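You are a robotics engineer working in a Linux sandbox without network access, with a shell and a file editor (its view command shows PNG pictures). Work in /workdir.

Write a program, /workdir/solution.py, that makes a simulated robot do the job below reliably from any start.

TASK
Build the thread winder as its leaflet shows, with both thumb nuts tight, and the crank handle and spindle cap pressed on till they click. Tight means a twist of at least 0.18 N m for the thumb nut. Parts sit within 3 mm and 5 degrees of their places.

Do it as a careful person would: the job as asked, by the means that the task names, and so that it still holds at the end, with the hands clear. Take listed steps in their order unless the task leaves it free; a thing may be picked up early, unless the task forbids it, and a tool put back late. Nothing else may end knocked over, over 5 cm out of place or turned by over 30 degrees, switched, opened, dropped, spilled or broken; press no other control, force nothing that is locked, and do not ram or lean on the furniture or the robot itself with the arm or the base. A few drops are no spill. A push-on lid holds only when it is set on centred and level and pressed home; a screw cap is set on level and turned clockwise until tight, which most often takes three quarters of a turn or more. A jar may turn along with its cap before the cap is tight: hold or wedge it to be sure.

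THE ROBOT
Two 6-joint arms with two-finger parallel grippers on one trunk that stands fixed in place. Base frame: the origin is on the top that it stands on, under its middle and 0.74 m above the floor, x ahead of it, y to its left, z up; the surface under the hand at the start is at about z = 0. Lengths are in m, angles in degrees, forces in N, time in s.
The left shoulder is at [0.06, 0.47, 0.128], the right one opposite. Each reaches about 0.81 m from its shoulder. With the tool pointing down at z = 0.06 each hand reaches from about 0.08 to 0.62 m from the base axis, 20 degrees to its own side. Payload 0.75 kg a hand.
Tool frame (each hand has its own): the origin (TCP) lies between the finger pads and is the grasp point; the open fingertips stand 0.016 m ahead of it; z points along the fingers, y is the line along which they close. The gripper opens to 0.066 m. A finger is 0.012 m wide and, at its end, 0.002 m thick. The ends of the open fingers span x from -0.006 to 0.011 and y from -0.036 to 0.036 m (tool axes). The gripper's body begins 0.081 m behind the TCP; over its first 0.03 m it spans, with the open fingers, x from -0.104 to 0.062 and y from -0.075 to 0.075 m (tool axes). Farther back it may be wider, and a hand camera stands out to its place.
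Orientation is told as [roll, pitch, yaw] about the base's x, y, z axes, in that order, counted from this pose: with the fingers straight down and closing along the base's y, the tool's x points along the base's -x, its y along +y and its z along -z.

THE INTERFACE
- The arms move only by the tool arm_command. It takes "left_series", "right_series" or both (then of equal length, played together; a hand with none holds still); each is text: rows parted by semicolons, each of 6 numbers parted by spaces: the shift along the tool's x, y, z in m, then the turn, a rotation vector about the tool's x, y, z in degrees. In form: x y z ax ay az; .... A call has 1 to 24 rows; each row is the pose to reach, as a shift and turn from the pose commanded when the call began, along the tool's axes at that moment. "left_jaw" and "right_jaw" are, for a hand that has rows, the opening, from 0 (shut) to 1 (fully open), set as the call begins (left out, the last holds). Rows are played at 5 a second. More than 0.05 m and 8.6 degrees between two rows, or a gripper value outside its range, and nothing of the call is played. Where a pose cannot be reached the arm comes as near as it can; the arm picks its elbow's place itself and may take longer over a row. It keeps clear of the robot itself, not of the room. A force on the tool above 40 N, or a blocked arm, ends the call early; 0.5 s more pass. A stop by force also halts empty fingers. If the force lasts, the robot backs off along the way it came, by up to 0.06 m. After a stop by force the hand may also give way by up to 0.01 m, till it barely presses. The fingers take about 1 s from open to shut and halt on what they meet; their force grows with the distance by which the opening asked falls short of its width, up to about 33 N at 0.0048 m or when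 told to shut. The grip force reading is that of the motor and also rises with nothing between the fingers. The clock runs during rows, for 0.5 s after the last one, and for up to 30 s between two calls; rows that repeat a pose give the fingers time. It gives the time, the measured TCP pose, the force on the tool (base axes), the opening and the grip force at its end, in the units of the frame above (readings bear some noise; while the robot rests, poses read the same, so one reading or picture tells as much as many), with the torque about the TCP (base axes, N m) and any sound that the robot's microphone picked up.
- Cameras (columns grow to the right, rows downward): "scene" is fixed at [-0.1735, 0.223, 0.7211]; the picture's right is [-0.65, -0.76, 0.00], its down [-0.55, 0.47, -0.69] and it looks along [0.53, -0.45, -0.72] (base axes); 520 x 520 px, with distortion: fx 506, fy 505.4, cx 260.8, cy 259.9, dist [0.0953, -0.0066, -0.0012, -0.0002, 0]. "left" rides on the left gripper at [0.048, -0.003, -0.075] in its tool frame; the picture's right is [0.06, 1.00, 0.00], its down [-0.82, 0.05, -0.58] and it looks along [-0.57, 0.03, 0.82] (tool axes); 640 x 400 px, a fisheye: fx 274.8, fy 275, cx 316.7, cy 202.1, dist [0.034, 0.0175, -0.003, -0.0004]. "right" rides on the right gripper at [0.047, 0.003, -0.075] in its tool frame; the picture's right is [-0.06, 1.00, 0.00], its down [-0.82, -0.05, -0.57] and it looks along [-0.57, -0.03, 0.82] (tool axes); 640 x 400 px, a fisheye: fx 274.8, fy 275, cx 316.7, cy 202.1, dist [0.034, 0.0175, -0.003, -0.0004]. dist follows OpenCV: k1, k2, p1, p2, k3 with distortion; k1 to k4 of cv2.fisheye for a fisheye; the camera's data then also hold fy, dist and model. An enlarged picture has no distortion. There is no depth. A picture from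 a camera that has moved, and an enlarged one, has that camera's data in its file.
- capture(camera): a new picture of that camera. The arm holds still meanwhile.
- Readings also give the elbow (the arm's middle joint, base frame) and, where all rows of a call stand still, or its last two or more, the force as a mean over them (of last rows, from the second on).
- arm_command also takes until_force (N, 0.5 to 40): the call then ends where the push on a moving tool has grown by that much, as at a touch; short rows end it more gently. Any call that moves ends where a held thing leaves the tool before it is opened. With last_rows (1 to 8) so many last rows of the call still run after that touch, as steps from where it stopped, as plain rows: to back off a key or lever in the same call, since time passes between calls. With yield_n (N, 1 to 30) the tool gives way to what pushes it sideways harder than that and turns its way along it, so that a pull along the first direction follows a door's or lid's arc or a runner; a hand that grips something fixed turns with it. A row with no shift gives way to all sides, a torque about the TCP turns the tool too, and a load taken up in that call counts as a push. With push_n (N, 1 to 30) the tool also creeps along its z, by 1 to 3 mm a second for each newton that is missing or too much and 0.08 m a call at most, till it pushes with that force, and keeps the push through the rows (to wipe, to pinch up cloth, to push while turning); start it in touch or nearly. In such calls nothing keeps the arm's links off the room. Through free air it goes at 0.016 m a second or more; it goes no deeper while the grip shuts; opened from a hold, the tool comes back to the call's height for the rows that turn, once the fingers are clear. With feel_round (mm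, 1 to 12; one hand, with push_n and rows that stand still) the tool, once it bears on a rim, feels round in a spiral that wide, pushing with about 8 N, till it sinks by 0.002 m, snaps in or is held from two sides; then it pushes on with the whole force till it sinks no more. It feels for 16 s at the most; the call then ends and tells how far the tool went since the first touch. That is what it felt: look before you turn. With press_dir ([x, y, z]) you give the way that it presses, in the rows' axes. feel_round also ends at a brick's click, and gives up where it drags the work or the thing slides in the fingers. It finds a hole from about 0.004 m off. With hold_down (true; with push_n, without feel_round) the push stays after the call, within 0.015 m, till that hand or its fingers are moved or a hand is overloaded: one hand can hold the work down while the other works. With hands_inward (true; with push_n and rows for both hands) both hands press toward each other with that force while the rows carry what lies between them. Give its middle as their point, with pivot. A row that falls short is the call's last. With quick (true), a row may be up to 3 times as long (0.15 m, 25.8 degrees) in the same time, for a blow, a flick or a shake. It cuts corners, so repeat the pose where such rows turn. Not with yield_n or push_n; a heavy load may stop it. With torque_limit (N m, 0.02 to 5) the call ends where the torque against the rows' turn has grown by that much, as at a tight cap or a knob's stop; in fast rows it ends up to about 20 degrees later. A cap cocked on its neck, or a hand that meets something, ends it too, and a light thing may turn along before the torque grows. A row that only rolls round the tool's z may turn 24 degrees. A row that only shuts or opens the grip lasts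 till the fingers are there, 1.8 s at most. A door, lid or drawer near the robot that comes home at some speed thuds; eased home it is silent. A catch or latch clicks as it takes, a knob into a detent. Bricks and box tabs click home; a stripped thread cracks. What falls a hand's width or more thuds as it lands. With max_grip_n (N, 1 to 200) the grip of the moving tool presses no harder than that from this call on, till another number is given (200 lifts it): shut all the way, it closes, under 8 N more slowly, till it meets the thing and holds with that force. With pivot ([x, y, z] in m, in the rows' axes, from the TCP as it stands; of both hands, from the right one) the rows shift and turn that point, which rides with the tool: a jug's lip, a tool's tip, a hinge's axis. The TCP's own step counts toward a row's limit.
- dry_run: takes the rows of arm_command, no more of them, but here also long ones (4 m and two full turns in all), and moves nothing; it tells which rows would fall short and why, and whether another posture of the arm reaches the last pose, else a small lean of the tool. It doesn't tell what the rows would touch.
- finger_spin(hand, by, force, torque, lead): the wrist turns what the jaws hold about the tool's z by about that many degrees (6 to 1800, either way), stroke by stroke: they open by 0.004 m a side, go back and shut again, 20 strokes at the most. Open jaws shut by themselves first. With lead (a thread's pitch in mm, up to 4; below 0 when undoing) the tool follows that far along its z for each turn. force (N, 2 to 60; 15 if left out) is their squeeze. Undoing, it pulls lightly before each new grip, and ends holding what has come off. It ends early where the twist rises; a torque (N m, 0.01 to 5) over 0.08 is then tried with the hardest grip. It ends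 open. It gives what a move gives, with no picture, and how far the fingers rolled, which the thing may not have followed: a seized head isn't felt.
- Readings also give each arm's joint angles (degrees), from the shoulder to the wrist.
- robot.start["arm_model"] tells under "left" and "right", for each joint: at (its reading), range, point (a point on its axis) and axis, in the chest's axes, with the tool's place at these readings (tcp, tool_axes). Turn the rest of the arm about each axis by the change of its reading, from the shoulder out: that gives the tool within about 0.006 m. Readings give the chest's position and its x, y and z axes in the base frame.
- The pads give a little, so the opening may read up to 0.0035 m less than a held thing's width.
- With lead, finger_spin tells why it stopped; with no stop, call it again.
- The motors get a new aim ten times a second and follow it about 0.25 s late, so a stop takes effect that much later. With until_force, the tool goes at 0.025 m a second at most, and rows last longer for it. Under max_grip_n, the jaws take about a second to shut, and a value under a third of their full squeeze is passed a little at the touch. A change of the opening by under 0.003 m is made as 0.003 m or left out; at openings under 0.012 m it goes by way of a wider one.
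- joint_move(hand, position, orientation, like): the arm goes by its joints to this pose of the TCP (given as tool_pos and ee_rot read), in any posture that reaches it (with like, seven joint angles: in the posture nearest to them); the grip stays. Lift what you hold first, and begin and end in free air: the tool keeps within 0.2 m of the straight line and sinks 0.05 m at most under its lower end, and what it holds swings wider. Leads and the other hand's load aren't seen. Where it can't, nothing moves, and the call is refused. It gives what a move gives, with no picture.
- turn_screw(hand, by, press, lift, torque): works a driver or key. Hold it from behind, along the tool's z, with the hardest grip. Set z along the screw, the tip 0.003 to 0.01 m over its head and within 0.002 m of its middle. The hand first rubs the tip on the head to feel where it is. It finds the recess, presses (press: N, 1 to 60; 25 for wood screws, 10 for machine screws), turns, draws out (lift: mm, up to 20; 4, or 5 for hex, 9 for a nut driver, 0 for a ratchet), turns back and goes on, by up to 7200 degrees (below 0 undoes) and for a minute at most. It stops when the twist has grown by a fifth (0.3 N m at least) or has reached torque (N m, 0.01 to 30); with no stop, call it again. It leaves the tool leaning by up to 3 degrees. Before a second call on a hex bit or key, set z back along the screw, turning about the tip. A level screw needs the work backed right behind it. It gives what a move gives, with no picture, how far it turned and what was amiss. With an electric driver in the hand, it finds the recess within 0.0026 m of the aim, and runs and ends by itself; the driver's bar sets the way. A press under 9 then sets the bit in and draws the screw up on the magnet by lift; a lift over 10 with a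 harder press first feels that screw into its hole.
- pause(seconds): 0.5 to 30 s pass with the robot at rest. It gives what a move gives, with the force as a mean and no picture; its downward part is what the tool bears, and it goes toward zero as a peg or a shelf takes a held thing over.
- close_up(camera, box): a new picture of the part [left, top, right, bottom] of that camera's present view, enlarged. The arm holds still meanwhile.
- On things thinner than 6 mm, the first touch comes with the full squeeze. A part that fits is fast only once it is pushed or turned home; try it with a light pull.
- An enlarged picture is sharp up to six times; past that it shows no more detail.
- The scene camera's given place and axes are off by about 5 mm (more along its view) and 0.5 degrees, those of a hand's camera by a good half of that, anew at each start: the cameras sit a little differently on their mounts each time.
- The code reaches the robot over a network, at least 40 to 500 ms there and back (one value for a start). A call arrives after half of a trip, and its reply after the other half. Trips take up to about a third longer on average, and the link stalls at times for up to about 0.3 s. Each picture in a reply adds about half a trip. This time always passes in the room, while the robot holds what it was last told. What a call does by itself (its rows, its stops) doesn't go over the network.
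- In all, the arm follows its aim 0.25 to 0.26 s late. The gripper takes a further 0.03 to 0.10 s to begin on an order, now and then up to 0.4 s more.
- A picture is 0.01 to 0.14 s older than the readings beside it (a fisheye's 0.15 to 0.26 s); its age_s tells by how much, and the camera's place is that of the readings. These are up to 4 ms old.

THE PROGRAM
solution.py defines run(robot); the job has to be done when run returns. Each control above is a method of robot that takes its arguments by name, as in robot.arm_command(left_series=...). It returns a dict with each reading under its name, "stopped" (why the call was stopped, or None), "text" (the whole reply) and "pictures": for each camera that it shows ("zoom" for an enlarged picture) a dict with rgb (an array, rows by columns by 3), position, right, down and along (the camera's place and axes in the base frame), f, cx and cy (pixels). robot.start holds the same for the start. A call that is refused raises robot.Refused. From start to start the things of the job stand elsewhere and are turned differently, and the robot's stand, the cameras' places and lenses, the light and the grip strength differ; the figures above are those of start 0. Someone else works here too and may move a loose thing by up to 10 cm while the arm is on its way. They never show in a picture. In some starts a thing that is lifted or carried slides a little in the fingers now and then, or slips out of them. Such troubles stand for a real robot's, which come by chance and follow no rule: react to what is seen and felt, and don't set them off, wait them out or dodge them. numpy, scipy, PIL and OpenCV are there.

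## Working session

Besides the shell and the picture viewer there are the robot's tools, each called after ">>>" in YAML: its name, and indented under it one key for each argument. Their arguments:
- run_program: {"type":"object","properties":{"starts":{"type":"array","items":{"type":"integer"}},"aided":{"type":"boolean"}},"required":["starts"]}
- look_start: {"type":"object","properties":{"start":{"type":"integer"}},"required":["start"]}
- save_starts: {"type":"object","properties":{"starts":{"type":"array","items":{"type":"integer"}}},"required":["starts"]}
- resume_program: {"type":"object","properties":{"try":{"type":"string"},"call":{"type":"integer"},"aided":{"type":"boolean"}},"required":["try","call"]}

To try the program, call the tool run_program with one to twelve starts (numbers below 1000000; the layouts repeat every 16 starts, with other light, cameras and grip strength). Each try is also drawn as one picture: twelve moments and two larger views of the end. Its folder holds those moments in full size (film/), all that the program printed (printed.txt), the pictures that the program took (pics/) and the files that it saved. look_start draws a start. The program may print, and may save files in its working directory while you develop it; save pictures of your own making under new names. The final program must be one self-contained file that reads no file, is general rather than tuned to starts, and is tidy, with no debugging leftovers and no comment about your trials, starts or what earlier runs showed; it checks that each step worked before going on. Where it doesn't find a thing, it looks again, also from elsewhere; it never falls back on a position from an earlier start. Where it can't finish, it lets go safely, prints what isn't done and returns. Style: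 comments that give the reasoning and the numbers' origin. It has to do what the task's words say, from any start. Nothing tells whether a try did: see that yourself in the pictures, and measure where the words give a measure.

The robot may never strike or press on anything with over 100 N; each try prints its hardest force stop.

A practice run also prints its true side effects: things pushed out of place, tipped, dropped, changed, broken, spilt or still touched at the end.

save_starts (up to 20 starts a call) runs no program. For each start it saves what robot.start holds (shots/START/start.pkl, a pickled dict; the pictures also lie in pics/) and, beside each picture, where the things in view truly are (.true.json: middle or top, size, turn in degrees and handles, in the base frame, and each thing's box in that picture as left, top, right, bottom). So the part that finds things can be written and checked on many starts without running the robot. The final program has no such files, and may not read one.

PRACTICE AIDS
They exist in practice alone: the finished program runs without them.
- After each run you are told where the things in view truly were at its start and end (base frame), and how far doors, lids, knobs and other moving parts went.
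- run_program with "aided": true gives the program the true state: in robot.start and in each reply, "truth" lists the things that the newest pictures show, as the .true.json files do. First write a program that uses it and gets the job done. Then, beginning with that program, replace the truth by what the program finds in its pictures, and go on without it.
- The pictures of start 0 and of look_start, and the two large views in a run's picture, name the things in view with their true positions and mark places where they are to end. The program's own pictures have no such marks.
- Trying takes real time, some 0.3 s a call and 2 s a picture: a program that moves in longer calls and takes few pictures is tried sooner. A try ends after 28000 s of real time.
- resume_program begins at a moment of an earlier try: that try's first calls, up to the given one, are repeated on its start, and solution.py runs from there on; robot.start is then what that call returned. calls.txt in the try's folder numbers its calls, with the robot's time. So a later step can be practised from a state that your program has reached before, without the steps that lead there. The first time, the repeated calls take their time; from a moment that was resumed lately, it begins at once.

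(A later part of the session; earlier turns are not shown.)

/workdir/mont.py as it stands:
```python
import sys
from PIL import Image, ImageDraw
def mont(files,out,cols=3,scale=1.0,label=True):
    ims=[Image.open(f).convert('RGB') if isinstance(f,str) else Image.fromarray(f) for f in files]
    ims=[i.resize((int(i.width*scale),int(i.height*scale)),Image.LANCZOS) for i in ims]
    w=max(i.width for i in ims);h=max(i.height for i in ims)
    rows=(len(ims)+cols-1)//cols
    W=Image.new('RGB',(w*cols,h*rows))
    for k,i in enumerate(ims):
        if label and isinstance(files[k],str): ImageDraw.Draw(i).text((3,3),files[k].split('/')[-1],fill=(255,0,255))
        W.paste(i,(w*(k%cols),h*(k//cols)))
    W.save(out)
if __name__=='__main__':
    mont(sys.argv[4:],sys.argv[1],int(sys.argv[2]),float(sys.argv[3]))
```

>>> run_program:
  starts: [32,33,34,35,36,37,38,39]
  aided: true

```text
start 32: the program ran to its end; ended at 6 s after 9 calls; force stops 0; side effects: none; picture: runs/035_start32/film.png
truly, at the start (base frame, m): winder base middle [0.246, -0.223, 0.033], turned -101.0 degrees; large red gear middle [0.157, 0.03, 0.026], turned -95.0 degrees; white gear middle [0.327, 0.009, 0.006], turned -65.0 degrees; green spindle gear middle [0.442, 0.055, 0.05], turned -77.0 degrees; bridge plate middle [0.389, -0.218, 0.014], turned -87.0 degrees; spacer sleeve middle [0.363, -0.074, 0.009], turned -73.0 degrees; spacer sleeve middle [0.388, 0.004, 0.009], turned -67.0 degrees; empty yellow core middle [0.266, -0.422, 0.031], turned -99.0 degrees; thread guide middle [0.365, -0.382, 0.036], turned -119.0 degrees; tension disc middle [0.454, -0.262, 0.005], turned -91.0 degrees; tension disc middle [0.375, -0.466, 0.005], turned -123.0 degrees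; teal thread spool middle [0.452, -0.486, 0.046], turned -101.0 degrees; thumb nut middle [0.411, -0.051, 0.007], turned 81.0 degrees; thumb nut middle [0.452, -0.197, 0.007], turned 90.0 degrees; crank handle middle [0.217, -0.508, 0.019], turned -63.0 degrees; spindle cap middle [0.197, -0.446, 0.008], turned 108.0 degrees
truly, at the end (base frame, m): winder base middle [0.246, -0.223, 0.033], turned -101.0 degrees; large red gear middle [0.157, 0.03, 0.026], turned -95.0 degrees; white gear middle [0.327, 0.009, 0.006], turned -65.0 degrees; green spindle gear middle [0.442, 0.055, 0.05], turned -77.0 degrees; bridge plate middle [0.389, -0.218, 0.014], turned -87.0 degrees; spacer sleeve middle [0.363, -0.074, 0.009], turned -73.0 degrees; spacer sleeve middle [0.388, 0.004, 0.009], turned -67.0 degrees; empty yellow core middle [0.266, -0.422, 0.031], turned -99.0 degrees; thread guide middle [0.365, -0.382, 0.036], turned -119.0 degrees; tension disc middle [0.454, -0.262, 0.005], turned -91.0 degrees; tension disc middle [0.375, -0.466, 0.005], turned -123.0 degrees; teal thread spool middle [0.452, -0.486, 0.046], turned -101.0 degrees; thumb nut middle [0.411, -0.051, 0.007], turned 81.0 degrees; thumb nut middle [0.452, -0.197, 0.007], turned 90.0 degrees; crank handle middle [0.217, -0.508, 0.019], turned -63.0 degrees; spindle cap middle [0.197, -0.446, 0.008], turned 108.0 degrees

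start 33: the program ran to its end; ended at 7 s after 9 calls; force stops 0; side effects: none; picture: runs/035_start33/film.png
truly, at the start (base frame, m): winder base middle [0.232, -0.229, 0.033], turned -86.0 degrees; large red gear middle [0.237, 0.024, 0.026], turned -104.0 degrees; white gear middle [0.374, 0.034, 0.006], turned -97.0 degrees; green spindle gear middle [0.447, 0.041, 0.05], turned -57.0 degrees; bridge plate middle [0.355, -0.207, 0.014], turned -91.0 degrees; spacer sleeve middle [0.372, -0.061, 0.009], turned -96.0 degrees; spacer sleeve middle [0.453, -0.026, 0.009], turned -95.0 degrees; empty yellow core middle [0.388, -0.411, 0.031], turned -66.0 degrees; thread guide middle [0.329, -0.429, 0.036], turned -60.0 degrees; tension disc middle [0.393, -0.353, 0.005], turned -89.0 degrees; tension disc middle [0.439, -0.303, 0.005], turned -105.0 degrees; teal thread spool middle [0.34, -0.535, 0.046], turned -123.0 degrees; thumb nut middle [0.414, -0.104, 0.007], turned 96.0 degrees; thumb nut middle [0.456, -0.207, 0.007], turned 106.0 degrees; crank handle middle [0.115, -0.337, 0.019], turned -62.0 degrees; spindle cap middle [0.262, -0.494, 0.008], turned 117.0 degrees
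truly, at the end (base frame, m): winder base middle [0.232, -0.229, 0.033], turned -86.0 degrees; large red gear middle [0.237, 0.024, 0.026], turned -104.0 degrees; white gear middle [0.374, 0.034, 0.006], turned -97.0 degrees; green spindle gear middle [0.447, 0.041, 0.05], turned -57.0 degrees; bridge plate middle [0.355, -0.207, 0.014], turned -91.0 degrees; spacer sleeve middle [0.372, -0.061, 0.009], turned -96.0 degrees; spacer sleeve middle [0.453, -0.026, 0.009], turned -95.0 degrees; empty yellow core middle [0.388, -0.411, 0.031], turned -66.0 degrees; thread guide middle [0.329, -0.429, 0.036], turned -60.0 degrees; tension disc middle [0.393, -0.353, 0.005], turned -89.0 degrees; tension disc middle [0.439, -0.303, 0.005], turned -105.0 degrees; teal thread spool middle [0.34, -0.535, 0.046], turned -123.0 degrees; thumb nut middle [0.414, -0.104, 0.007], turned 96.0 degrees; thumb nut middle [0.456, -0.207, 0.007], turned 106.0 degrees; crank handle middle [0.115, -0.337, 0.019], turned -62.0 degrees; spindle cap middle [0.262, -0.494, 0.008], turned 117.0 degrees

start 34: the program ran to its end; ended at 6 s after 9 calls; force stops 0; side effects: none; picture: runs/035_start34/film.png
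truly, at the start (base frame, m): winder base middle [0.25, -0.224, 0.033], turned -82.0 degrees; large red gear middle [0.239, 0.011, 0.026], turned -89.0 degrees; white gear middle [0.361, 0.005, 0.006], turned -87.0 degrees; green spindle gear middle [0.431, 0.036, 0.05], turned -97.0 degrees; bridge plate middle [0.38, -0.154, 0.014], turned -91.0 degrees; spacer sleeve middle [0.442, -0.032, 0.009], turned -100.0 degrees; spacer sleeve middle [0.473, -0.086, 0.009], turned -97.0 degrees; empty yellow core middle [0.316, -0.421, 0.031], turned -110.0 degrees; thread guide middle [0.34, -0.495, 0.036], turned -82.0 degrees; tension disc middle [0.395, -0.373, 0.005], turned -95.0 degrees; tension disc middle [0.432, -0.313, 0.005], turned -97.0 degrees; teal thread spool middle [0.464, -0.412, 0.046], turned -82.0 degrees; thumb nut middle [0.468, -0.125, 0.007], turned 88.0 degrees; thumb nut middle [0.457, -0.194, 0.007], turned 104.0 degrees; crank handle middle [0.197, -0.502, 0.019], turned -86.0 degrees; spindle cap middle [0.263, -0.466, 0.008], turned 91.0 degrees
truly, at the end (base frame, m): winder base middle [0.25, -0.224, 0.033], turned -82.0 degrees; large red gear middle [0.239, 0.011, 0.026], turned -89.0 degrees; white gear middle [0.361, 0.005, 0.006], turned -87.0 degrees; green spindle gear middle [0.431, 0.036, 0.05], turned -97.0 degrees; bridge plate middle [0.38, -0.154, 0.014], turned -91.0 degrees; spacer sleeve middle [0.442, -0.032, 0.009], turned -100.0 degrees; spacer sleeve middle [0.473, -0.086, 0.009], turned -97.0 degrees; empty yellow core middle [0.316, -0.421, 0.031], turned -110.0 degrees; thread guide middle [0.34, -0.495, 0.036], turned -82.0 degrees; tension disc middle [0.395, -0.373, 0.005], turned -95.0 degrees; tension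 disc middle [0.432, -0.313, 0.005], turned -97.0 degrees; teal thread spool middle [0.464, -0.412, 0.046], turned -82.0 degrees; thumb nut middle [0.468, -0.125, 0.007], turned 88.0 degrees; thumb nut middle [0.457, -0.194, 0.007], turned 104.0 degrees; crank handle middle [0.197, -0.502, 0.019], turned -86.0 degrees; spindle cap middle [0.263, -0.466, 0.008], turned 91.0 degrees

start 35: the program ran to its end; ended at 7 s after 9 calls; force stops 0; side effects: none; picture: runs/035_start35/film.png
truly, at the start (base frame, m): winder base middle [0.243, -0.222, 0.033], turned -79.0 degrees; large red gear middle [0.212, 0.0, 0.026], turned -92.0 degrees; white gear middle [0.326, 0.007, 0.006], turned -70.0 degrees; green spindle gear middle [0.463, 0.077, 0.05], turned -59.0 degrees; bridge plate middle [0.399, -0.163, 0.014], turned -88.0 degrees; spacer sleeve middle [0.443, 0.008, 0.009], turned -127.0 degrees; spacer sleeve middle [0.478, -0.071, 0.009], turned -88.0 degrees; empty yellow core middle [0.194, -0.469, 0.031], turned -69.0 degrees; thread guide middle [0.409, -0.462, 0.036], turned -76.0 degrees; tension disc middle [0.467, -0.251, 0.005], turned -77.0 degrees; tension disc middle [0.469, -0.402, 0.005], turned -98.0 degrees; teal thread spool middle [0.379, -0.342, 0.046], turned -54.0 degrees; thumb nut middle [0.464, -0.15, 0.007], turned 81.0 degrees; thumb nut middle [0.472, -0.197, 0.007], turned 87.0 degrees; crank handle middle [0.339, -0.505, 0.019], turned -125.0 degrees; spindle cap middle [0.315, -0.43, 0.008], turned 52.0 degrees
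truly, at the end (base frame, m): winder base middle [0.243, -0.222, 0.033], turned -79.0 degrees; large red gear middle [0.212, 0.0, 0.026], turned -92.0 degrees; white gear middle [0.326, 0.007, 0.006], turned -70.0 degrees; green spindle gear middle [0.463, 0.077, 0.05], turned -59.0 degrees; bridge plate middle [0.399, -0.163, 0.014], turned -88.0 degrees; spacer sleeve middle [0.443, 0.008, 0.009], turned -127.0 degrees; spacer sleeve middle [0.478, -0.071, 0.009], turned -88.0 degrees; empty yellow core middle [0.194, -0.469, 0.031], turned -69.0 degrees; thread guide middle [0.409, -0.462, 0.036], turned -76.0 degrees; tension disc middle [0.467, -0.251, 0.005], turned -77.0 degrees; tension disc middle [0.469, -0.402, 0.005], turned -98.0 degrees; teal thread spool middle [0.379, -0.342, 0.046], turned -54.0 degrees; thumb nut middle [0.464, -0.15, 0.007], turned 81.0 degrees; thumb nut middle [0.472, -0.197, 0.007], turned 87.0 degrees; crank handle middle [0.339, -0.505, 0.019], turned -125.0 degrees; spindle cap middle [0.315, -0.43, 0.008], turned 52.0 degrees

start 36: the program ran to its end; ended at 5 s after 9 calls; force stops 0; side effects: none; picture: runs/035_start36/film.png
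truly, at the start (base frame, m): winder base middle [0.26, -0.235, 0.033], turned -95.0 degrees; large red gear middle [0.213, -0.01, 0.026], turned -105.0 degrees; white gear middle [0.388, 0.006, 0.006], turned -82.0 degrees; green spindle gear middle [0.469, 0.069, 0.05], turned -88.0 degrees; bridge plate middle [0.389, -0.2, 0.014], turned -86.0 degrees; spacer sleeve middle [0.453, -0.009, 0.009], turned -83.0 degrees; spacer sleeve middle [0.33, -0.028, 0.009], turned -56.0 degrees; empty yellow core middle [0.294, -0.457, 0.031], turned -91.0 degrees; thread guide middle [0.421, -0.404, 0.036], turned -55.0 degrees; tension disc middle [0.374, -0.357, 0.005], turned -105.0 degrees; tension disc middle [0.45, -0.34, 0.005], turned -95.0 degrees; teal thread spool middle [0.401, -0.487, 0.046], turned -80.0 degrees; thumb nut middle [0.453, -0.119, 0.007], turned 92.0 degrees; thumb nut middle [0.462, -0.187, 0.007], turned 88.0 degrees; crank handle middle [0.229, -0.479, 0.019], turned -70.0 degrees; spindle cap middle [0.365, -0.413, 0.008], turned 80.0 degrees
truly, at the end (base frame, m): winder base middle [0.26, -0.235, 0.033], turned -95.0 degrees; large red gear middle [0.213, -0.01, 0.026], turned -105.0 degrees; white gear middle [0.388, 0.006, 0.006], turned -82.0 degrees; green spindle gear middle [0.469, 0.069, 0.05], turned -88.0 degrees; bridge plate middle [0.389, -0.2, 0.014], turned -86.0 degrees; spacer sleeve middle [0.453, -0.009, 0.009], turned -83.0 degrees; spacer sleeve middle [0.33, -0.028, 0.009], turned -56.0 degrees; empty yellow core middle [0.294, -0.457, 0.031], turned -91.0 degrees; thread guide middle [0.421, -0.404, 0.036], turned -55.0 degrees; tension disc middle [0.374, -0.357, 0.005], turned -105.0 degrees; tension disc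 middle [0.45, -0.34, 0.005], turned -95.0 degrees; teal thread spool middle [0.401, -0.487, 0.046], turned -80.0 degrees; thumb nut middle [0.453, -0.119, 0.007], turned 92.0 degrees; thumb nut middle [0.462, -0.187, 0.007], turned 88.0 degrees; crank handle middle [0.229, -0.479, 0.019], turned -70.0 degrees; spindle cap middle [0.365, -0.413, 0.008], turned 80.0 degrees

start 37: the program ran to its end; ended at 4 s after 9 calls; force stops 0; side effects: none; picture: runs/035_start37/film.png
truly, at the start (base frame, m): winder base middle [0.238, -0.232, 0.033], turned -95.0 degrees; large red gear middle [0.231, 0.021, 0.026], turned -97.0 degrees; white gear middle [0.389, -0.024, 0.006], turned -114.0 degrees; green spindle gear middle [0.373, 0.077, 0.05], turned -86.0 degrees; bridge plate middle [0.372, -0.196, 0.014], turned -92.0 degrees; spacer sleeve middle [0.461, -0.011, 0.009], turned -93.0 degrees; spacer sleeve middle [0.323, 0.022, 0.009], turned -103.0 degrees; empty yellow core middle [0.256, -0.452, 0.031], turned -92.0 degrees; thread guide middle [0.353, -0.374, 0.036], turned -102.0 degrees; tension disc middle [0.44, -0.289, 0.005], turned -81.0 degrees; tension disc middle [0.383, -0.458, 0.005], turned -112.0 degrees; teal thread spool middle [0.411, -0.403, 0.046], turned -93.0 degrees; thumb nut middle [0.459, -0.131, 0.007], turned 92.0 degrees; thumb nut middle [0.448, -0.219, 0.007], turned 93.0 degrees; crank handle middle [0.186, -0.486, 0.019], turned -117.0 degrees; spindle cap middle [0.3, -0.507, 0.008], turned 79.0 degrees
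truly, at the end (base frame, m): winder base middle [0.238, -0.232, 0.033], turned -95.0 degrees; large red gear middle [0.231, 0.021, 0.026], turned -97.0 degrees; white gear middle [0.389, -0.024, 0.006], turned -114.0 degrees; green spindle gear middle [0.373, 0.077, 0.05], turned -86.0 degrees; bridge plate middle [0.372, -0.196, 0.014], turned -92.0 degrees; spacer sleeve middle [0.461, -0.011, 0.009], turned -93.0 degrees; spacer sleeve middle [0.323, 0.022, 0.009], turned -103.0 degrees; empty yellow core middle [0.256, -0.452, 0.031], turned -92.0 degrees; thread guide middle [0.353, -0.374, 0.036], turned -102.0 degrees; tension disc middle [0.44, -0.289, 0.005], turned -81.0 degrees; tension disc middle [0.383, -0.458, 0.005], turned -112.0 degrees; teal thread spool middle [0.411, -0.403, 0.046], turned -93.0 degrees; thumb nut middle [0.459, -0.131, 0.007], turned 92.0 degrees; thumb nut middle [0.448, -0.219, 0.007], turned 93.0 degrees; crank handle middle [0.186, -0.486, 0.019], turned -117.0 degrees; spindle cap middle [0.3, -0.507, 0.008], turned 79.0 degrees

start 38: the program ran to its end; ended at 6 s after 9 calls; force stops 0; side effects: none; picture: runs/035_start38/film.png
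truly, at the start (base frame, m): winder base middle [0.231, -0.203, 0.033], turned -85.0 degrees; large red gear middle [0.151, 0.032, 0.026], turned -123.0 degrees; white gear middle [0.28, 0.025, 0.006], turned -119.0 degrees; green spindle gear middle [0.435, 0.04, 0.05], turned -94.0 degrees; bridge plate middle [0.374, -0.184, 0.014], turned -102.0 degrees; spacer sleeve middle [0.346, 0.045, 0.009], turned -96.0 degrees; spacer sleeve middle [0.431, -0.034, 0.009], turned -112.0 degrees; empty yellow core middle [0.317, -0.399, 0.031], turned -97.0 degrees; thread guide middle [0.338, -0.446, 0.036], turned -77.0 degrees; tension disc middle [0.463, -0.259, 0.005], turned -92.0 degrees; tension disc middle [0.374, -0.392, 0.005], turned -104.0 degrees; teal thread spool middle [0.438, -0.442, 0.046], turned -123.0 degrees; thumb nut middle [0.462, -0.142, 0.007], turned 88.0 degrees; thumb nut middle [0.448, -0.211, 0.007], turned 96.0 degrees; crank handle middle [0.191, -0.436, 0.019], turned -101.0 degrees; spindle cap middle [0.264, -0.438, 0.008], turned 64.0 degrees
truly, at the end (base frame, m): winder base middle [0.231, -0.203, 0.033], turned -85.0 degrees; large red gear middle [0.151, 0.032, 0.026], turned -123.0 degrees; white gear middle [0.28, 0.025, 0.006], turned -119.0 degrees; green spindle gear middle [0.435, 0.04, 0.05], turned -94.0 degrees; bridge plate middle [0.374, -0.184, 0.014], turned -102.0 degrees; spacer sleeve middle [0.346, 0.045, 0.009], turned -96.0 degrees; spacer sleeve middle [0.431, -0.034, 0.009], turned -112.0 degrees; empty yellow core middle [0.317, -0.399, 0.031], turned -97.0 degrees; thread guide middle [0.338, -0.446, 0.036], turned -77.0 degrees; tension disc middle [0.463, -0.259, 0.005], turned -92.0 degrees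; tension disc middle [0.374, -0.392, 0.005], turned -104.0 degrees; teal thread spool middle [0.438, -0.442, 0.046], turned -123.0 degrees; thumb nut middle [0.462, -0.142, 0.007], turned 88.0 degrees; thumb nut middle [0.448, -0.211, 0.007], turned 96.0 degrees; crank handle middle [0.191, -0.436, 0.019], turned -101.0 degrees; spindle cap middle [0.264, -0.438, 0.008], turned 64.0 degrees

start 39: the program ran to its end; ended at 4 s after 9 calls; force stops 0; side effects: none; picture: runs/035_start39/film.png
truly, at the start (base frame, m): winder base middle [0.221, -0.215, 0.033], turned -75.0 degrees; large red gear middle [0.196, 0.023, 0.026], turned -99.0 degrees; white gear middle [0.336, 0.014, 0.006], turned -100.0 degrees; green spindle gear middle [0.446, 0.085, 0.05], turned -78.0 degrees; bridge plate middle [0.385, -0.201, 0.014], turned -99.0 degrees; spacer sleeve middle [0.433, -0.039, 0.009], turned -102.0 degrees; spacer sleeve middle [0.396, -0.051, 0.009], turned -99.0 degrees; empty yellow core middle [0.414, -0.407, 0.031], turned -93.0 degrees; thread guide middle [0.339, -0.451, 0.036], turned -107.0 degrees; tension disc middle [0.395, -0.347, 0.005], turned -113.0 degrees; tension disc middle [0.463, -0.389, 0.005], turned -82.0 degrees; teal thread spool middle [0.43, -0.474, 0.046], turned -95.0 degrees; thumb nut middle [0.456, -0.149, 0.007], turned 75.0 degrees; thumb nut middle [0.46, -0.207, 0.007], turned 76.0 degrees; crank handle middle [0.226, -0.44, 0.019], turned -76.0 degrees; spindle cap middle [0.296, -0.492, 0.008], turned 86.0 degrees
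truly, at the end (base frame, m): winder base middle [0.221, -0.215, 0.033], turned -75.0 degrees; large red gear middle [0.196, 0.023, 0.026], turned -99.0 degrees; white gear middle [0.336, 0.014, 0.006], turned -100.0 degrees; green spindle gear middle [0.446, 0.085, 0.05], turned -78.0 degrees; bridge plate middle [0.385, -0.201, 0.014], turned -99.0 degrees; spacer sleeve middle [0.433, -0.039, 0.009], turned -102.0 degrees; spacer sleeve middle [0.396, -0.051, 0.009], turned -99.0 degrees; empty yellow core middle [0.414, -0.407, 0.031], turned -93.0 degrees; thread guide middle [0.339, -0.451, 0.036], turned -107.0 degrees; tension disc middle [0.395, -0.347, 0.005], turned -113.0 degrees; tension disc middle [0.463, -0.389, 0.005], turned -82.0 degrees; teal thread spool middle [0.43, -0.474, 0.046], turned -95.0 degrees; thumb nut middle [0.456, -0.149, 0.007], turned 75.0 degrees; thumb nut middle [0.46, -0.207, 0.007], turned 76.0 degrees; crank handle middle [0.226, -0.44, 0.019], turned -76.0 degrees; spindle cap middle [0.296, -0.492, 0.008], turned 86.0 degrees
```

```bash
cd /workdir; cat runs/035_start32/log.txt; python3 mont.py /tmp/a.png 4 0.6 runs/035_start33/pics/*zoom.png
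```

```text
[2, 2, 520, 520] (520, 520, 3)
[73, 190, 403, 520] (520, 520, 3)
[11, 176, 273, 437] (520, 520, 3)
[0, 109, 219, 329] (520, 520, 3)
[214, 201, 520, 506] (520, 520, 3)
[157, 128, 403, 375] (520, 520, 3)
[97, 76, 304, 283] (520, 520, 3)
```

View /tmp/a.png

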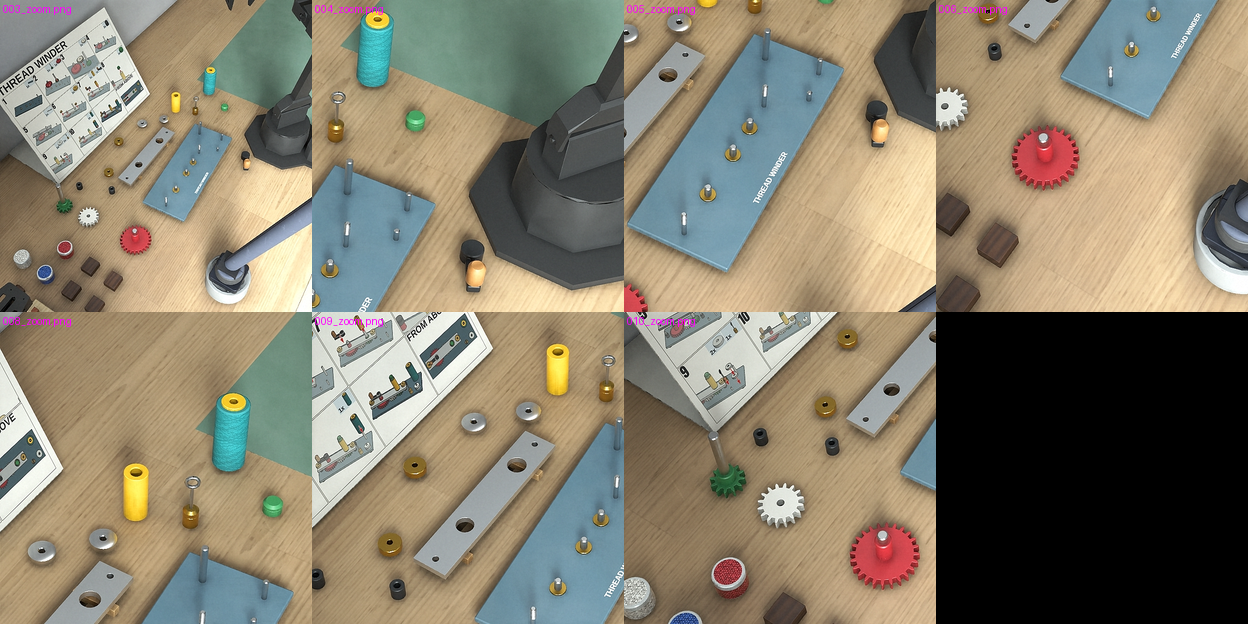

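```bash
cd /workdir; ls; wc -l src/*; cat src/a_geometry.py src/b_shapes.py
```

```text
build.py
dev
mont.py
pics
runs
shots
show.sh
solution.py
src
start0
  121 src/a_geometry.py
  262 src/b_shapes.py
  162 src/c_vision.py
   74 src/d_finder.py
   93 src/e_arm.py
  160 src/f_hand.py
   89 src/g_plan.py
  347 src/h_build.py
 1308 total
"""Builds the thread winder in the order of its leaflet.

The arm's readings are off by degrees, while the bores leave some tenths of a millimetre, so
everything is measured with the hand's camera: edge models of the base and of the parts are fitted
to its pictures. Views of the base calibrate the joints, each part is measured again in the fingers,
and only the last centimetres are driven by the readings.

Lengths are in mm and angles in radians, unless said otherwise; a pose is a 4 x 4 matrix. A part's
origin is the middle of its underside. Sizes were measured in enlarged pictures of the parts.
"""
import cv2
import numpy as np
from scipy.spatial import ConvexHull
from scipy.spatial.transform import Rotation

DEG = np.pi / 180
UP = np.array([0.0, 0.0, 1.0])
DOWN = np.diag([-1.0, 1.0, -1.0])  # the tool's axes at zero roll, pitch and yaw


class Trouble(Exception):
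    """A step that could not be done or confirmed."""


# ---------------------------------------------------------------- geometry

def frame(axes=np.eye(3), at=(0, 0, 0)):
    pose = np.eye(4)
    pose[:3, :3], pose[:3, 3] = axes, at
    return pose


def inv(pose):
    return frame(pose[:3, :3].T, -pose[:3, :3].T @ pose[:3, 3])


def rot(vector):
    return cv2.Rodrigues(np.asarray(vector, float))[0]


def rotvec(axes):
    return Rotation.from_matrix(axes).as_rotvec()


def twist(vector):
    return frame(rot(vector[3:]), vector[:3])


def untwist(pose):
    return np.r_[pose[:3, 3], rotvec(pose[:3, :3])]


def flat(x=0.0, y=0.0, z=0.0, yaw=0.0):
    return frame(rot([0, 0, yaw]), (x, y, z))


def apply(pose, points):
    return np.asarray(points, float) @ pose[:3, :3].T + pose[:3, 3]


def unit(vectors):
    return vectors / np.maximum(np.linalg.norm(vectors, axis=-1, keepdims=True), 1e-12)


def norm(vector):
    return float(np.linalg.norm(vector))


def yaw_of(pose):
    return np.arctan2(pose[1, 0] - pose[0, 1], pose[0, 0] + pose[1, 1])


def tilt_of(pose):
    return np.arccos(np.clip(pose[2, 2], -1, 1))


def wrap(angle, period=2 * np.pi):
    return (angle + period / 2) % period - period / 2


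def nearest_rotation(matrix):
    u, _, vt = np.linalg.svd(matrix)
    return u @ vt


def ring(count, radius=1.0, z=0.0):
    angles = np.arange(count) * 2 * np.pi / count
    return np.c_[radius * np.cos(angles), radius * np.sin(angles), np.full(count, float(z))]


def corners(xs, ys, zs):
    return [(x, y, z) for x in xs for y in ys for z in zs]


def hull(points):
    """A convex solid, as rows (normal, offset) of its bounding planes."""
    planes = ConvexHull(np.asarray(points, float)).equations
    return planes[np.unique(planes.round(6), axis=0, return_index=True)[1]]


def drum(x, y, radius, z0, z1):
    """A standing cylinder as a twelve-sided solid of about the same section."""
    sides = ring(12)
    return np.r_[np.c_[sides, -sides @ [x, y, 0] - 0.985 * radius], [[0, 0, 1, -z1], [0, 0, -1, z0]]]


def moved(solid, pose):
    normals = solid[:, :3] @ pose[:3, :3].T
    return np.c_[normals, solid[:, 3] - normals @ pose[:3, 3]]


def hidden(points, eye, solid, margin):
    """Whether the sight lines from the points to the eye cross the solid, grown by the margin."""
    a = points @ solid[:, :3].T + solid[:, 3] - margin
    b = solid[:, :3] @ eye + solid[:, 3] - margin
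    cross = a / np.where(a == b, 1e-9, a - b)
    enter = np.where((a > 0) & (b <= 0), cross, 0).max(1)
    leave = np.where((a <= 0) & (b > 0), cross, 1).min(1)
    return ~((a > 0) & (b > 0)).any(1) & (enter < leave)


# ---------------------------------------------------------------- shapes

class Shape:
    """The edges that a thing shows, the solids that hide what is behind it, and its bulk.

    Edges are sharp creases, the outlines of turned walls and the outlines of rounded ribs. The bulk
    is a cloud of points with a radius each, which the gripper has to keep clear of.
    """

    def __init__(self):
        self.creases = np.zeros((0, 13))  # point, tangent, the two faces' normals, own solid
        self.ribs = np.zeros((0, 11))  # point on the axis, tangent, outward, radius, own solid
        self.walls = []  # x, y, lower radius and height, upper radius and height, own solid
        self.solids = []
        self.bulk = np.zeros((0, 4))

    def crease(self, points, tangents, face_a, face_b):
        columns = [np.broadcast_to(c, points.shape) for c in (points, tangents, face_a, face_b)]
        self.creases = np.r_[self.creases, np.c_[(*columns, np.full(len(points), len(self.solids)))]]
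        return self

    def line(self, a, b, face_a, face_b, count):
        a, b = np.array(a, float), np.array(b, float)
        return self.crease(np.linspace(a, b, 2 * count + 1)[1::2], unit(b - a), face_a, face_b)

    def rib(self, a, b, radius, outward, count):
        a, b = np.array(a, float), np.array(b, float)
        rest = np.r_[unit(b - a), unit(np.array(outward, float)), radius, len(self.solids)]
        self.ribs = np.r_[self.ribs, np.c_[np.linspace(a, b, 2 * count + 1)[1::2], np.tile(rest, (count, 1))]]
        return self

    def circle(self, radius, z, x=0.0, y=0.0, faces=((0, 1), (0, 1))):
        out = ring(24 if radius < 6.5 else 40)
        return self.crease(out * radius + (x, y, z), np.cross(UP, out), *[out * r + UP * h for r, h in faces])

    def lathe(self, profile, x=0.0, y=0.0, smooth=()):
        """A turned piece; its profile (radius, height) runs from the foot up and in over the top."""
        profile = np.array(profile, float)
        steps = unit(np.diff(profile, axis=0))
        faces = np.r_[[[0, -1]], np.c_[steps[:, 1], -steps[:, 0]], [[0, 1]]]
        for i, (radius, z) in enumerate(profile):
            if i not in smooth:
                self.circle(radius, z, x, y, faces[i:i + 2])
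        for a, b in zip(profile[:-1], profile[1:]):
            if b[1] - a[1] > 1.9:
                self.walls.append((x, y, *a, *b, len(self.solids)))
        return self.round_solid(profile[:, 0].max(), profile[0, 1], profile[-1, 1], x, y)

    def round_solid(self, radius, z0, z1, x=0.0, y=0.0):
        self.solids.append(drum(x, y, radius, z0, z1))
        for z in np.linspace(z1, z0, int((z1 - z0) / 7) + 2):
            if radius < 4.5:
                points = np.array([[x, y, z, radius]])
            else:
                count = int(radius * 0.9) + 6
                points = np.c_[ring(count, radius, z) + (x, y, 0), np.zeros(count)]
            self.bulk = np.r_[self.bulk, points]
        return self

    def box_solid(self, xs, ys, zs):
        self.solids.append(hull(corners(xs, ys, zs)))
        top = np.array(corners(*[np.linspace(a, b, int((b - a) / 7) + 2) for a, b in (xs, ys)], zs[1:]))
        self.bulk = np.r_[self.bulk, np.c_[top, np.zeros(len(top))]]
        return self

    def rounded_box(self, xs, ys, zs, radius, pitch):
        (x0, x1), (y0, y1), (z0, z1) = [(a + radius, b - radius) for a, b in (xs, ys, zs)]
        for z, up in ((z0, -1), (z1, 1)):
            for side, x, y in ((-1, x0, y0), (1, x1, y1)):
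                self.rib((x0, y, z), (x1, y, z), radius, (0, side, up), int((x1 - x0) / pitch))
                self.rib((x, y0, z), (x, y1, z), radius, (side, 0, up), int((y1 - y0) / pitch))
        return self.box_solid(*[(a + radius / 2, b - radius / 2) for a, b in (xs, ys, zs)])

    def bore(self, radius, z):
        """The mouth of a bore, with its 1 mm chamfer."""
        return self.circle(radius + 1, z).circle(radius, z - 1)

    def teeth(self, count):
        """The top outline of a 12 mm thick gear of module 3, with a tooth on the x axis."""
        pitch = 1.5 * count
        flank = np.array([(pitch - 3.75, 2.05, 12), (pitch, 1.73, 12), (pitch + 2.4, 0.62, 12)])
        tooth = np.r_[flank * (1, -1, 1), flank[::-1]]
        outline = np.concatenate([apply(flat(yaw=k * 2 * np.pi / count), tooth) for k in range(count)])
        for a, b in zip(outline, np.roll(outline, -1, 0)):
            self.line(a, b, UP, UP, 2 if norm(b - a) > 2.5 else 1)
        self.round_solid(pitch + 2.4, 0, 11.9)
        self.solids[-1] = drum(0, 0, pitch, 0, 11.9)
        return self

    def edges(self, eye, others=()):
        """Points and tangents of the edges seen from the eye, past the other solids."""
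        c, r = self.creases, self.ribs
        sight = unit(eye - c[:, :3])
        facing = np.maximum((sight * c[:, 6:9]).sum(1), (sight * c[:, 9:12]).sum(1)) > 0.03
        found = [c[facing][:, [0, 1, 2, 3, 4, 5, 12]]]
        aside = unit(np.cross(r[:, 3:6], eye - r[:, :3]))
        lean = (aside * r[:, 6:9]).sum(1)
        rims = r[:, :3] + aside * (np.sign(lean) * r[:, 9])[:, None]
        found.append(np.c_[rims, r[:, 3:6], r[:, 10]][abs(lean) > 0.7071])
        for x, y, r0, z0, r1, z1, own in self.walls:
            dx, dy = eye[0] - x, eye[1] - y
            cosine = (r0 + (r1 - r0) / (z1 - z0) * (eye[2] - z0)) / max(np.hypot(dx, dy), 1e-6)
            count = int(np.clip((z1 - z0) / 1.5, 3, 16))
            for side in (-1, 1) if abs(cosine) < 0.9 else ():
                angle = np.arctan2(dy, dx) + side * np.arccos(cosine)
                a, b = [np.array([x + k * np.cos(angle), y + k * np.sin(angle), z]) for k, z in ((r0, z0), (r1, z1))]
                rest = np.tile(np.r_[unit(b - a), own], (count, 1))
                found.append(np.c_[np.linspace(a, b, 2 * count + 1)[1::2], rest])
        found = np.concatenate(found)
        for k, solid in enumerate(self.solids):
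            found = found[(found[:, 6] == k) | ~hidden(found[:, :3], eye, solid, -0.1)]
        for solid in others:
            found = found[~hidden(found[:, :3], eye, solid, 0.8)]
        return found[:, :3], found[:, 3:6]


# The base's pins by the part that each takes: x, y, radius and height of the tip. Its plate's top is at 16.
PINS = {"stud A": (-137.1, 0.35, 2.94, 52.25), "stud B": (58.0, 0.35, 2.94, 52.25),
        "red gear": (-82.8, 0.35, 4.0, 32.0), "white gear": (-22.27, 0.35, 4.0, 32.0),
        "green gear": (20.18, 0.35, 4.0, 32.0), "thread guide": (90.65, -41.72, 3.0, 30.1),
        "tension disc": (132.85, -35.68, 3.0, 42.05), "spool": (125.2, 30.9, 4.03, 65.5)}


def base_shape():
    shape = Shape().rounded_box((-155, 155), (-59.85, 59.85), (7, 16), 1.5, 4.2)
    for name, (x, y, radius, top) in PINS.items():
        chamfer = 1.0
        if name.endswith("gear"):
            shape.lathe([(8.8, 16), (8.8, 17.8)], x, y)
            chamfer = 1.18
        shape.lathe([(radius, 16), (radius, top - chamfer), (radius - chamfer, top)], x, y, smooth=[0])
    return shape


def bridge_shape():
    shape = Shape()
    for z, up in ((0, -UP), (7.8, UP)):
        for side in (-1, 1):
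            shape.line((-109.5, 21 * side, z), (109.5, 21 * side, z), up, (0, side, 0), 60)
            shape.line((109.5 * side, -21, z), (109.5 * side, 21, z), up, (side, 0, 0), 16)
    for x, radius in ((-97.55, 3.55), (-43.25, 10.1), (59.75, 11.1), (97.55, 3.55)):
        shape.circle(radius, 7.8, x)
    return shape.box_solid((-109.5, 109.5), (-21, 21), (0, 7.8))


def nut_shape():
    """A twelve-sided wheel, 26 across its flats, on a boss."""
    shape = Shape().lathe([(7.1, 0), (7.1, 4)], smooth=[1]).circle(3.2, 13)
    for k in range(12):
        turn, half = rot([0, 0, k * np.pi / 6]), np.tan(np.pi / 12)
        for r, z, a, b in ((13, 4.6, (0.7, 0, -0.7), (1, 0, 0)), (13, 12.4, (1, 0, 0), (0.7, 0, 0.7)),
                           (12.4, 13, (0.7, 0, 0.7), UP)):
            shape.line(turn @ (r, -r * half, z), turn @ (r, r * half, z), turn @ a, turn @ b, 4)
    return shape.round_solid(13.2, 4, 13)


def guide_shape():
    """A brass foot with a wire, and on that an eye which faces along x."""
    shape = Shape().lathe([(8.9, 0), (8.9, 15.5), (8.9, 20.5), (5.95, 23.5)])
    shape.lathe([(1.95, 23.5), (1.95, 52.5)], smooth=[0, 1])
    middle = np.array([0, 0, 61.4])
    eye = [middle + 6.85 * np.array([0, np.sin(a), -np.cos(a)]) for a in np.linspace(0.3, 2 * np.pi - 0.3, 25)]
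    for a, b in zip(eye[:-1], eye[1:]):
        for outward in (a + b - 2 * middle, 2 * middle - a - b, (1, 0, 0), (-1, 0, 0)):
            shape.rib(a, b, 1.9, outward, 1)
    shape.bulk = np.r_[shape.bulk, np.c_[eye, np.full(25, 2)]]
    return shape


def crank_shape():
    """The origin is under the hub; the arm and the knob lie toward -x."""
    shape = Shape().lathe([(12, 0), (12, 10.3), (12, 14.1), (10.8, 15.3)])
    shape.lathe([(6, 9), (9, 13.8), (9, 33.5), (6, 37.7)], -40.2, smooth=[2])
    return shape.rounded_box((-46.2, -8), (-7, 7), (0, 8.9), 1.7, 2.0)


def tube_shape(radius, height, bore):
    profile = [(radius - 0.6, 0), (radius, 0.6), (radius, height - 0.6), (radius - 0.6, height)]
    return Shape().bore(bore, height).lathe(profile, smooth=[0])


def finger_shape(gap):
    """The fingers in the tool's frame: wedges whose tips lie off its axis, toward the camera."""
    shape = Shape()
    for side in (-1, 1):
        def corner(back, near, outer):
            return (10.5 + 0.196 * back if near else 0.5 - 0.363 * back,
                    side * (gap / 2 + (1.64 + 0.452 * back if outer else 0.102 * back)), 16 - back)
        inward = (0, -side, 0)
        shape.line(corner(0, 0, 0), corner(0, 1, 0), inward, UP, 14)
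        shape.line(corner(0, 1, 0), corner(0, 1, 1), (1, 0, 0), UP, 3)
        shape.line(corner(1, 0, 0), corner(40, 0, 0), inward, (-1, 0, 0), 25)
        shape.line(corner(1, 1, 1), corner(35, 1, 1), (1, 0, 0.3), (0, side, 0), 25)
        shape.line(corner(1, 1, 0), corner(40, 1, 0), (1, 0, 0.3), inward, 12)
        shape.solids.append(hull([corner(b, n, o) for b in (0, 62) for n in (0, 1) for o in (0, 1)]))
        shape.solids.append(hull(corners((-25, 31), (side * (gap / 2 + 6), side * (gap / 2 + 32)), (-44, -81))))
    return shape


def leaflet_shape():
    """An A3 card that stands on its long edge and leans back, toward +x, at 64 degrees."""
    shape, slope = Shape(), np.array([np.cos(64 * DEG), 0, np.sin(64 * DEG)])
    face, left = np.cross(slope, (0, 1, 0)), np.array([0, 210, 0])
    shape.line(-left, left, face, face, 60)
    for corner in (left, -left):
        shape.line(corner, corner + 90 * slope, face, face, 15)
    sheet = [k * left + s * slope for k in np.linspace(-1, 1, 36) for s in np.arange(0, 298, 11)]
    shape.bulk = np.c_[sheet, np.zeros(len(sheet))]
    shape.solids.append(hull([k * left + p for k in (-1, 1) for p in (0 * slope, 297 * slope, (260, 0, 0))]))
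    return shape


class Kind:
    """What is known of one kind of thing.

    patch: colour, height, half length and half width of its top face (a disc has no length).
    period: the turn, in degrees, after which it looks the same; 0 if it is round.
    grip: its width between the fingers, and how high above its underside the fingertips end.
    across: the turn between the directions, from its y on, along which it can be gripped; 0 for any.
    lies: how high above the table it lies while it is loose.
    """

    def __init__(self, name, shape, patch, period=0, grip=(0, 0), across=0, count=1, lies=0):
        self.name, self.shape, self.patch, self.count, self.lies = name, shape, patch, count, lies
        self.period, self.across = period * DEG, across * DEG
        self.width, self.tips = grip
        self.height = shape.bulk[:, 2].max()


# Large and distinct things come first: once found, they explain what might be taken for a small one.
KINDS = {kind.name: kind for kind in (
    Kind("base", base_shape(), ("blue", 16, 155, 60), 360),
    Kind("leaflet", leaflet_shape(), ("pale", 0, 210, 0), 360),
    Kind("bridge", bridge_shape(), ("pale", 8, 109, 21), 360, (42, 0.5), 180, lies=10),
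    Kind("red gear", Shape().teeth(24).lathe([(9.45, 12), (9.45, 39.8), (8.25, 41)])
         .lathe([(6, 41), (6, 50.8), (4.8, 52)]), ("red", 12, 0, 36), 15, (18.9, 22)),
    Kind("white gear", Shape().circle(4.3, 12).teeth(16), ("pale", 12, 0, 24), 22.5, (52.8, 3), 22.5),
    Kind("green gear", Shape().teeth(12).lathe([(10.45, 12), (10.45, 26)])
         .lathe([(6, 26), (6, 97.8), (4.8, 99)]), ("green", 12, 0, 18), 30, (12, 33)),
    Kind("spool", Shape().lathe([(17, 4), (18.6, 6), (18.6, 87.8)], smooth=[0]).bore(4.35, 92)
         .lathe([(12.7, 87.8), (12.7, 92)]), ("yellow", 92, 0, 12.7), 0, (37.2, 55)),
    Kind("core", tube_shape(13.4, 62, 6.3), ("yellow", 62, 0, 13.4), 0, (26.8, 32)),
    Kind("crank", crank_shape(), ("black", 15, 0, 12), 360, (24, 3), 180),
    Kind("cap", Shape().lathe([(10.95, 0), (10.95, 9), (10.95, 12), (8, 15)]), ("green", 12, 0, 11), 0, (21.9, 3)),
    Kind("thumb nut", nut_shape(), ("yellow", 13, 0, 13), 30, (26, 3), 30, count=2),
    Kind("thread guide", guide_shape(), ("yellow", 20, 0, 9), 180, (17.8, 6)),
    Kind("tension disc", Shape().bore(3.3, 9).lathe([(14.95, 0), (14.95, 8), (4.3, 9)], smooth=[2]),
         ("pale", 8, 0, 15), 0, (29.9, 2), count=2),
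    Kind("sleeve", tube_shape(7.95, 17.1, 3.25), ("black", 17, 0, 8), 0, (15.9, 5), count=2))}


class Thing:
    def __init__(self, kind, pose):
        self.kind, self.pose, self.fitted = kind, pose, False

    def solids(self):
        return [moved(solid, self.pose) for solid in self.kind.shape.solids]

    def bulk(self):
        return np.c_[apply(self.pose, self.kind.shape.bulk[:, :3]), self.kind.shape.bulk[:, 3]]
```

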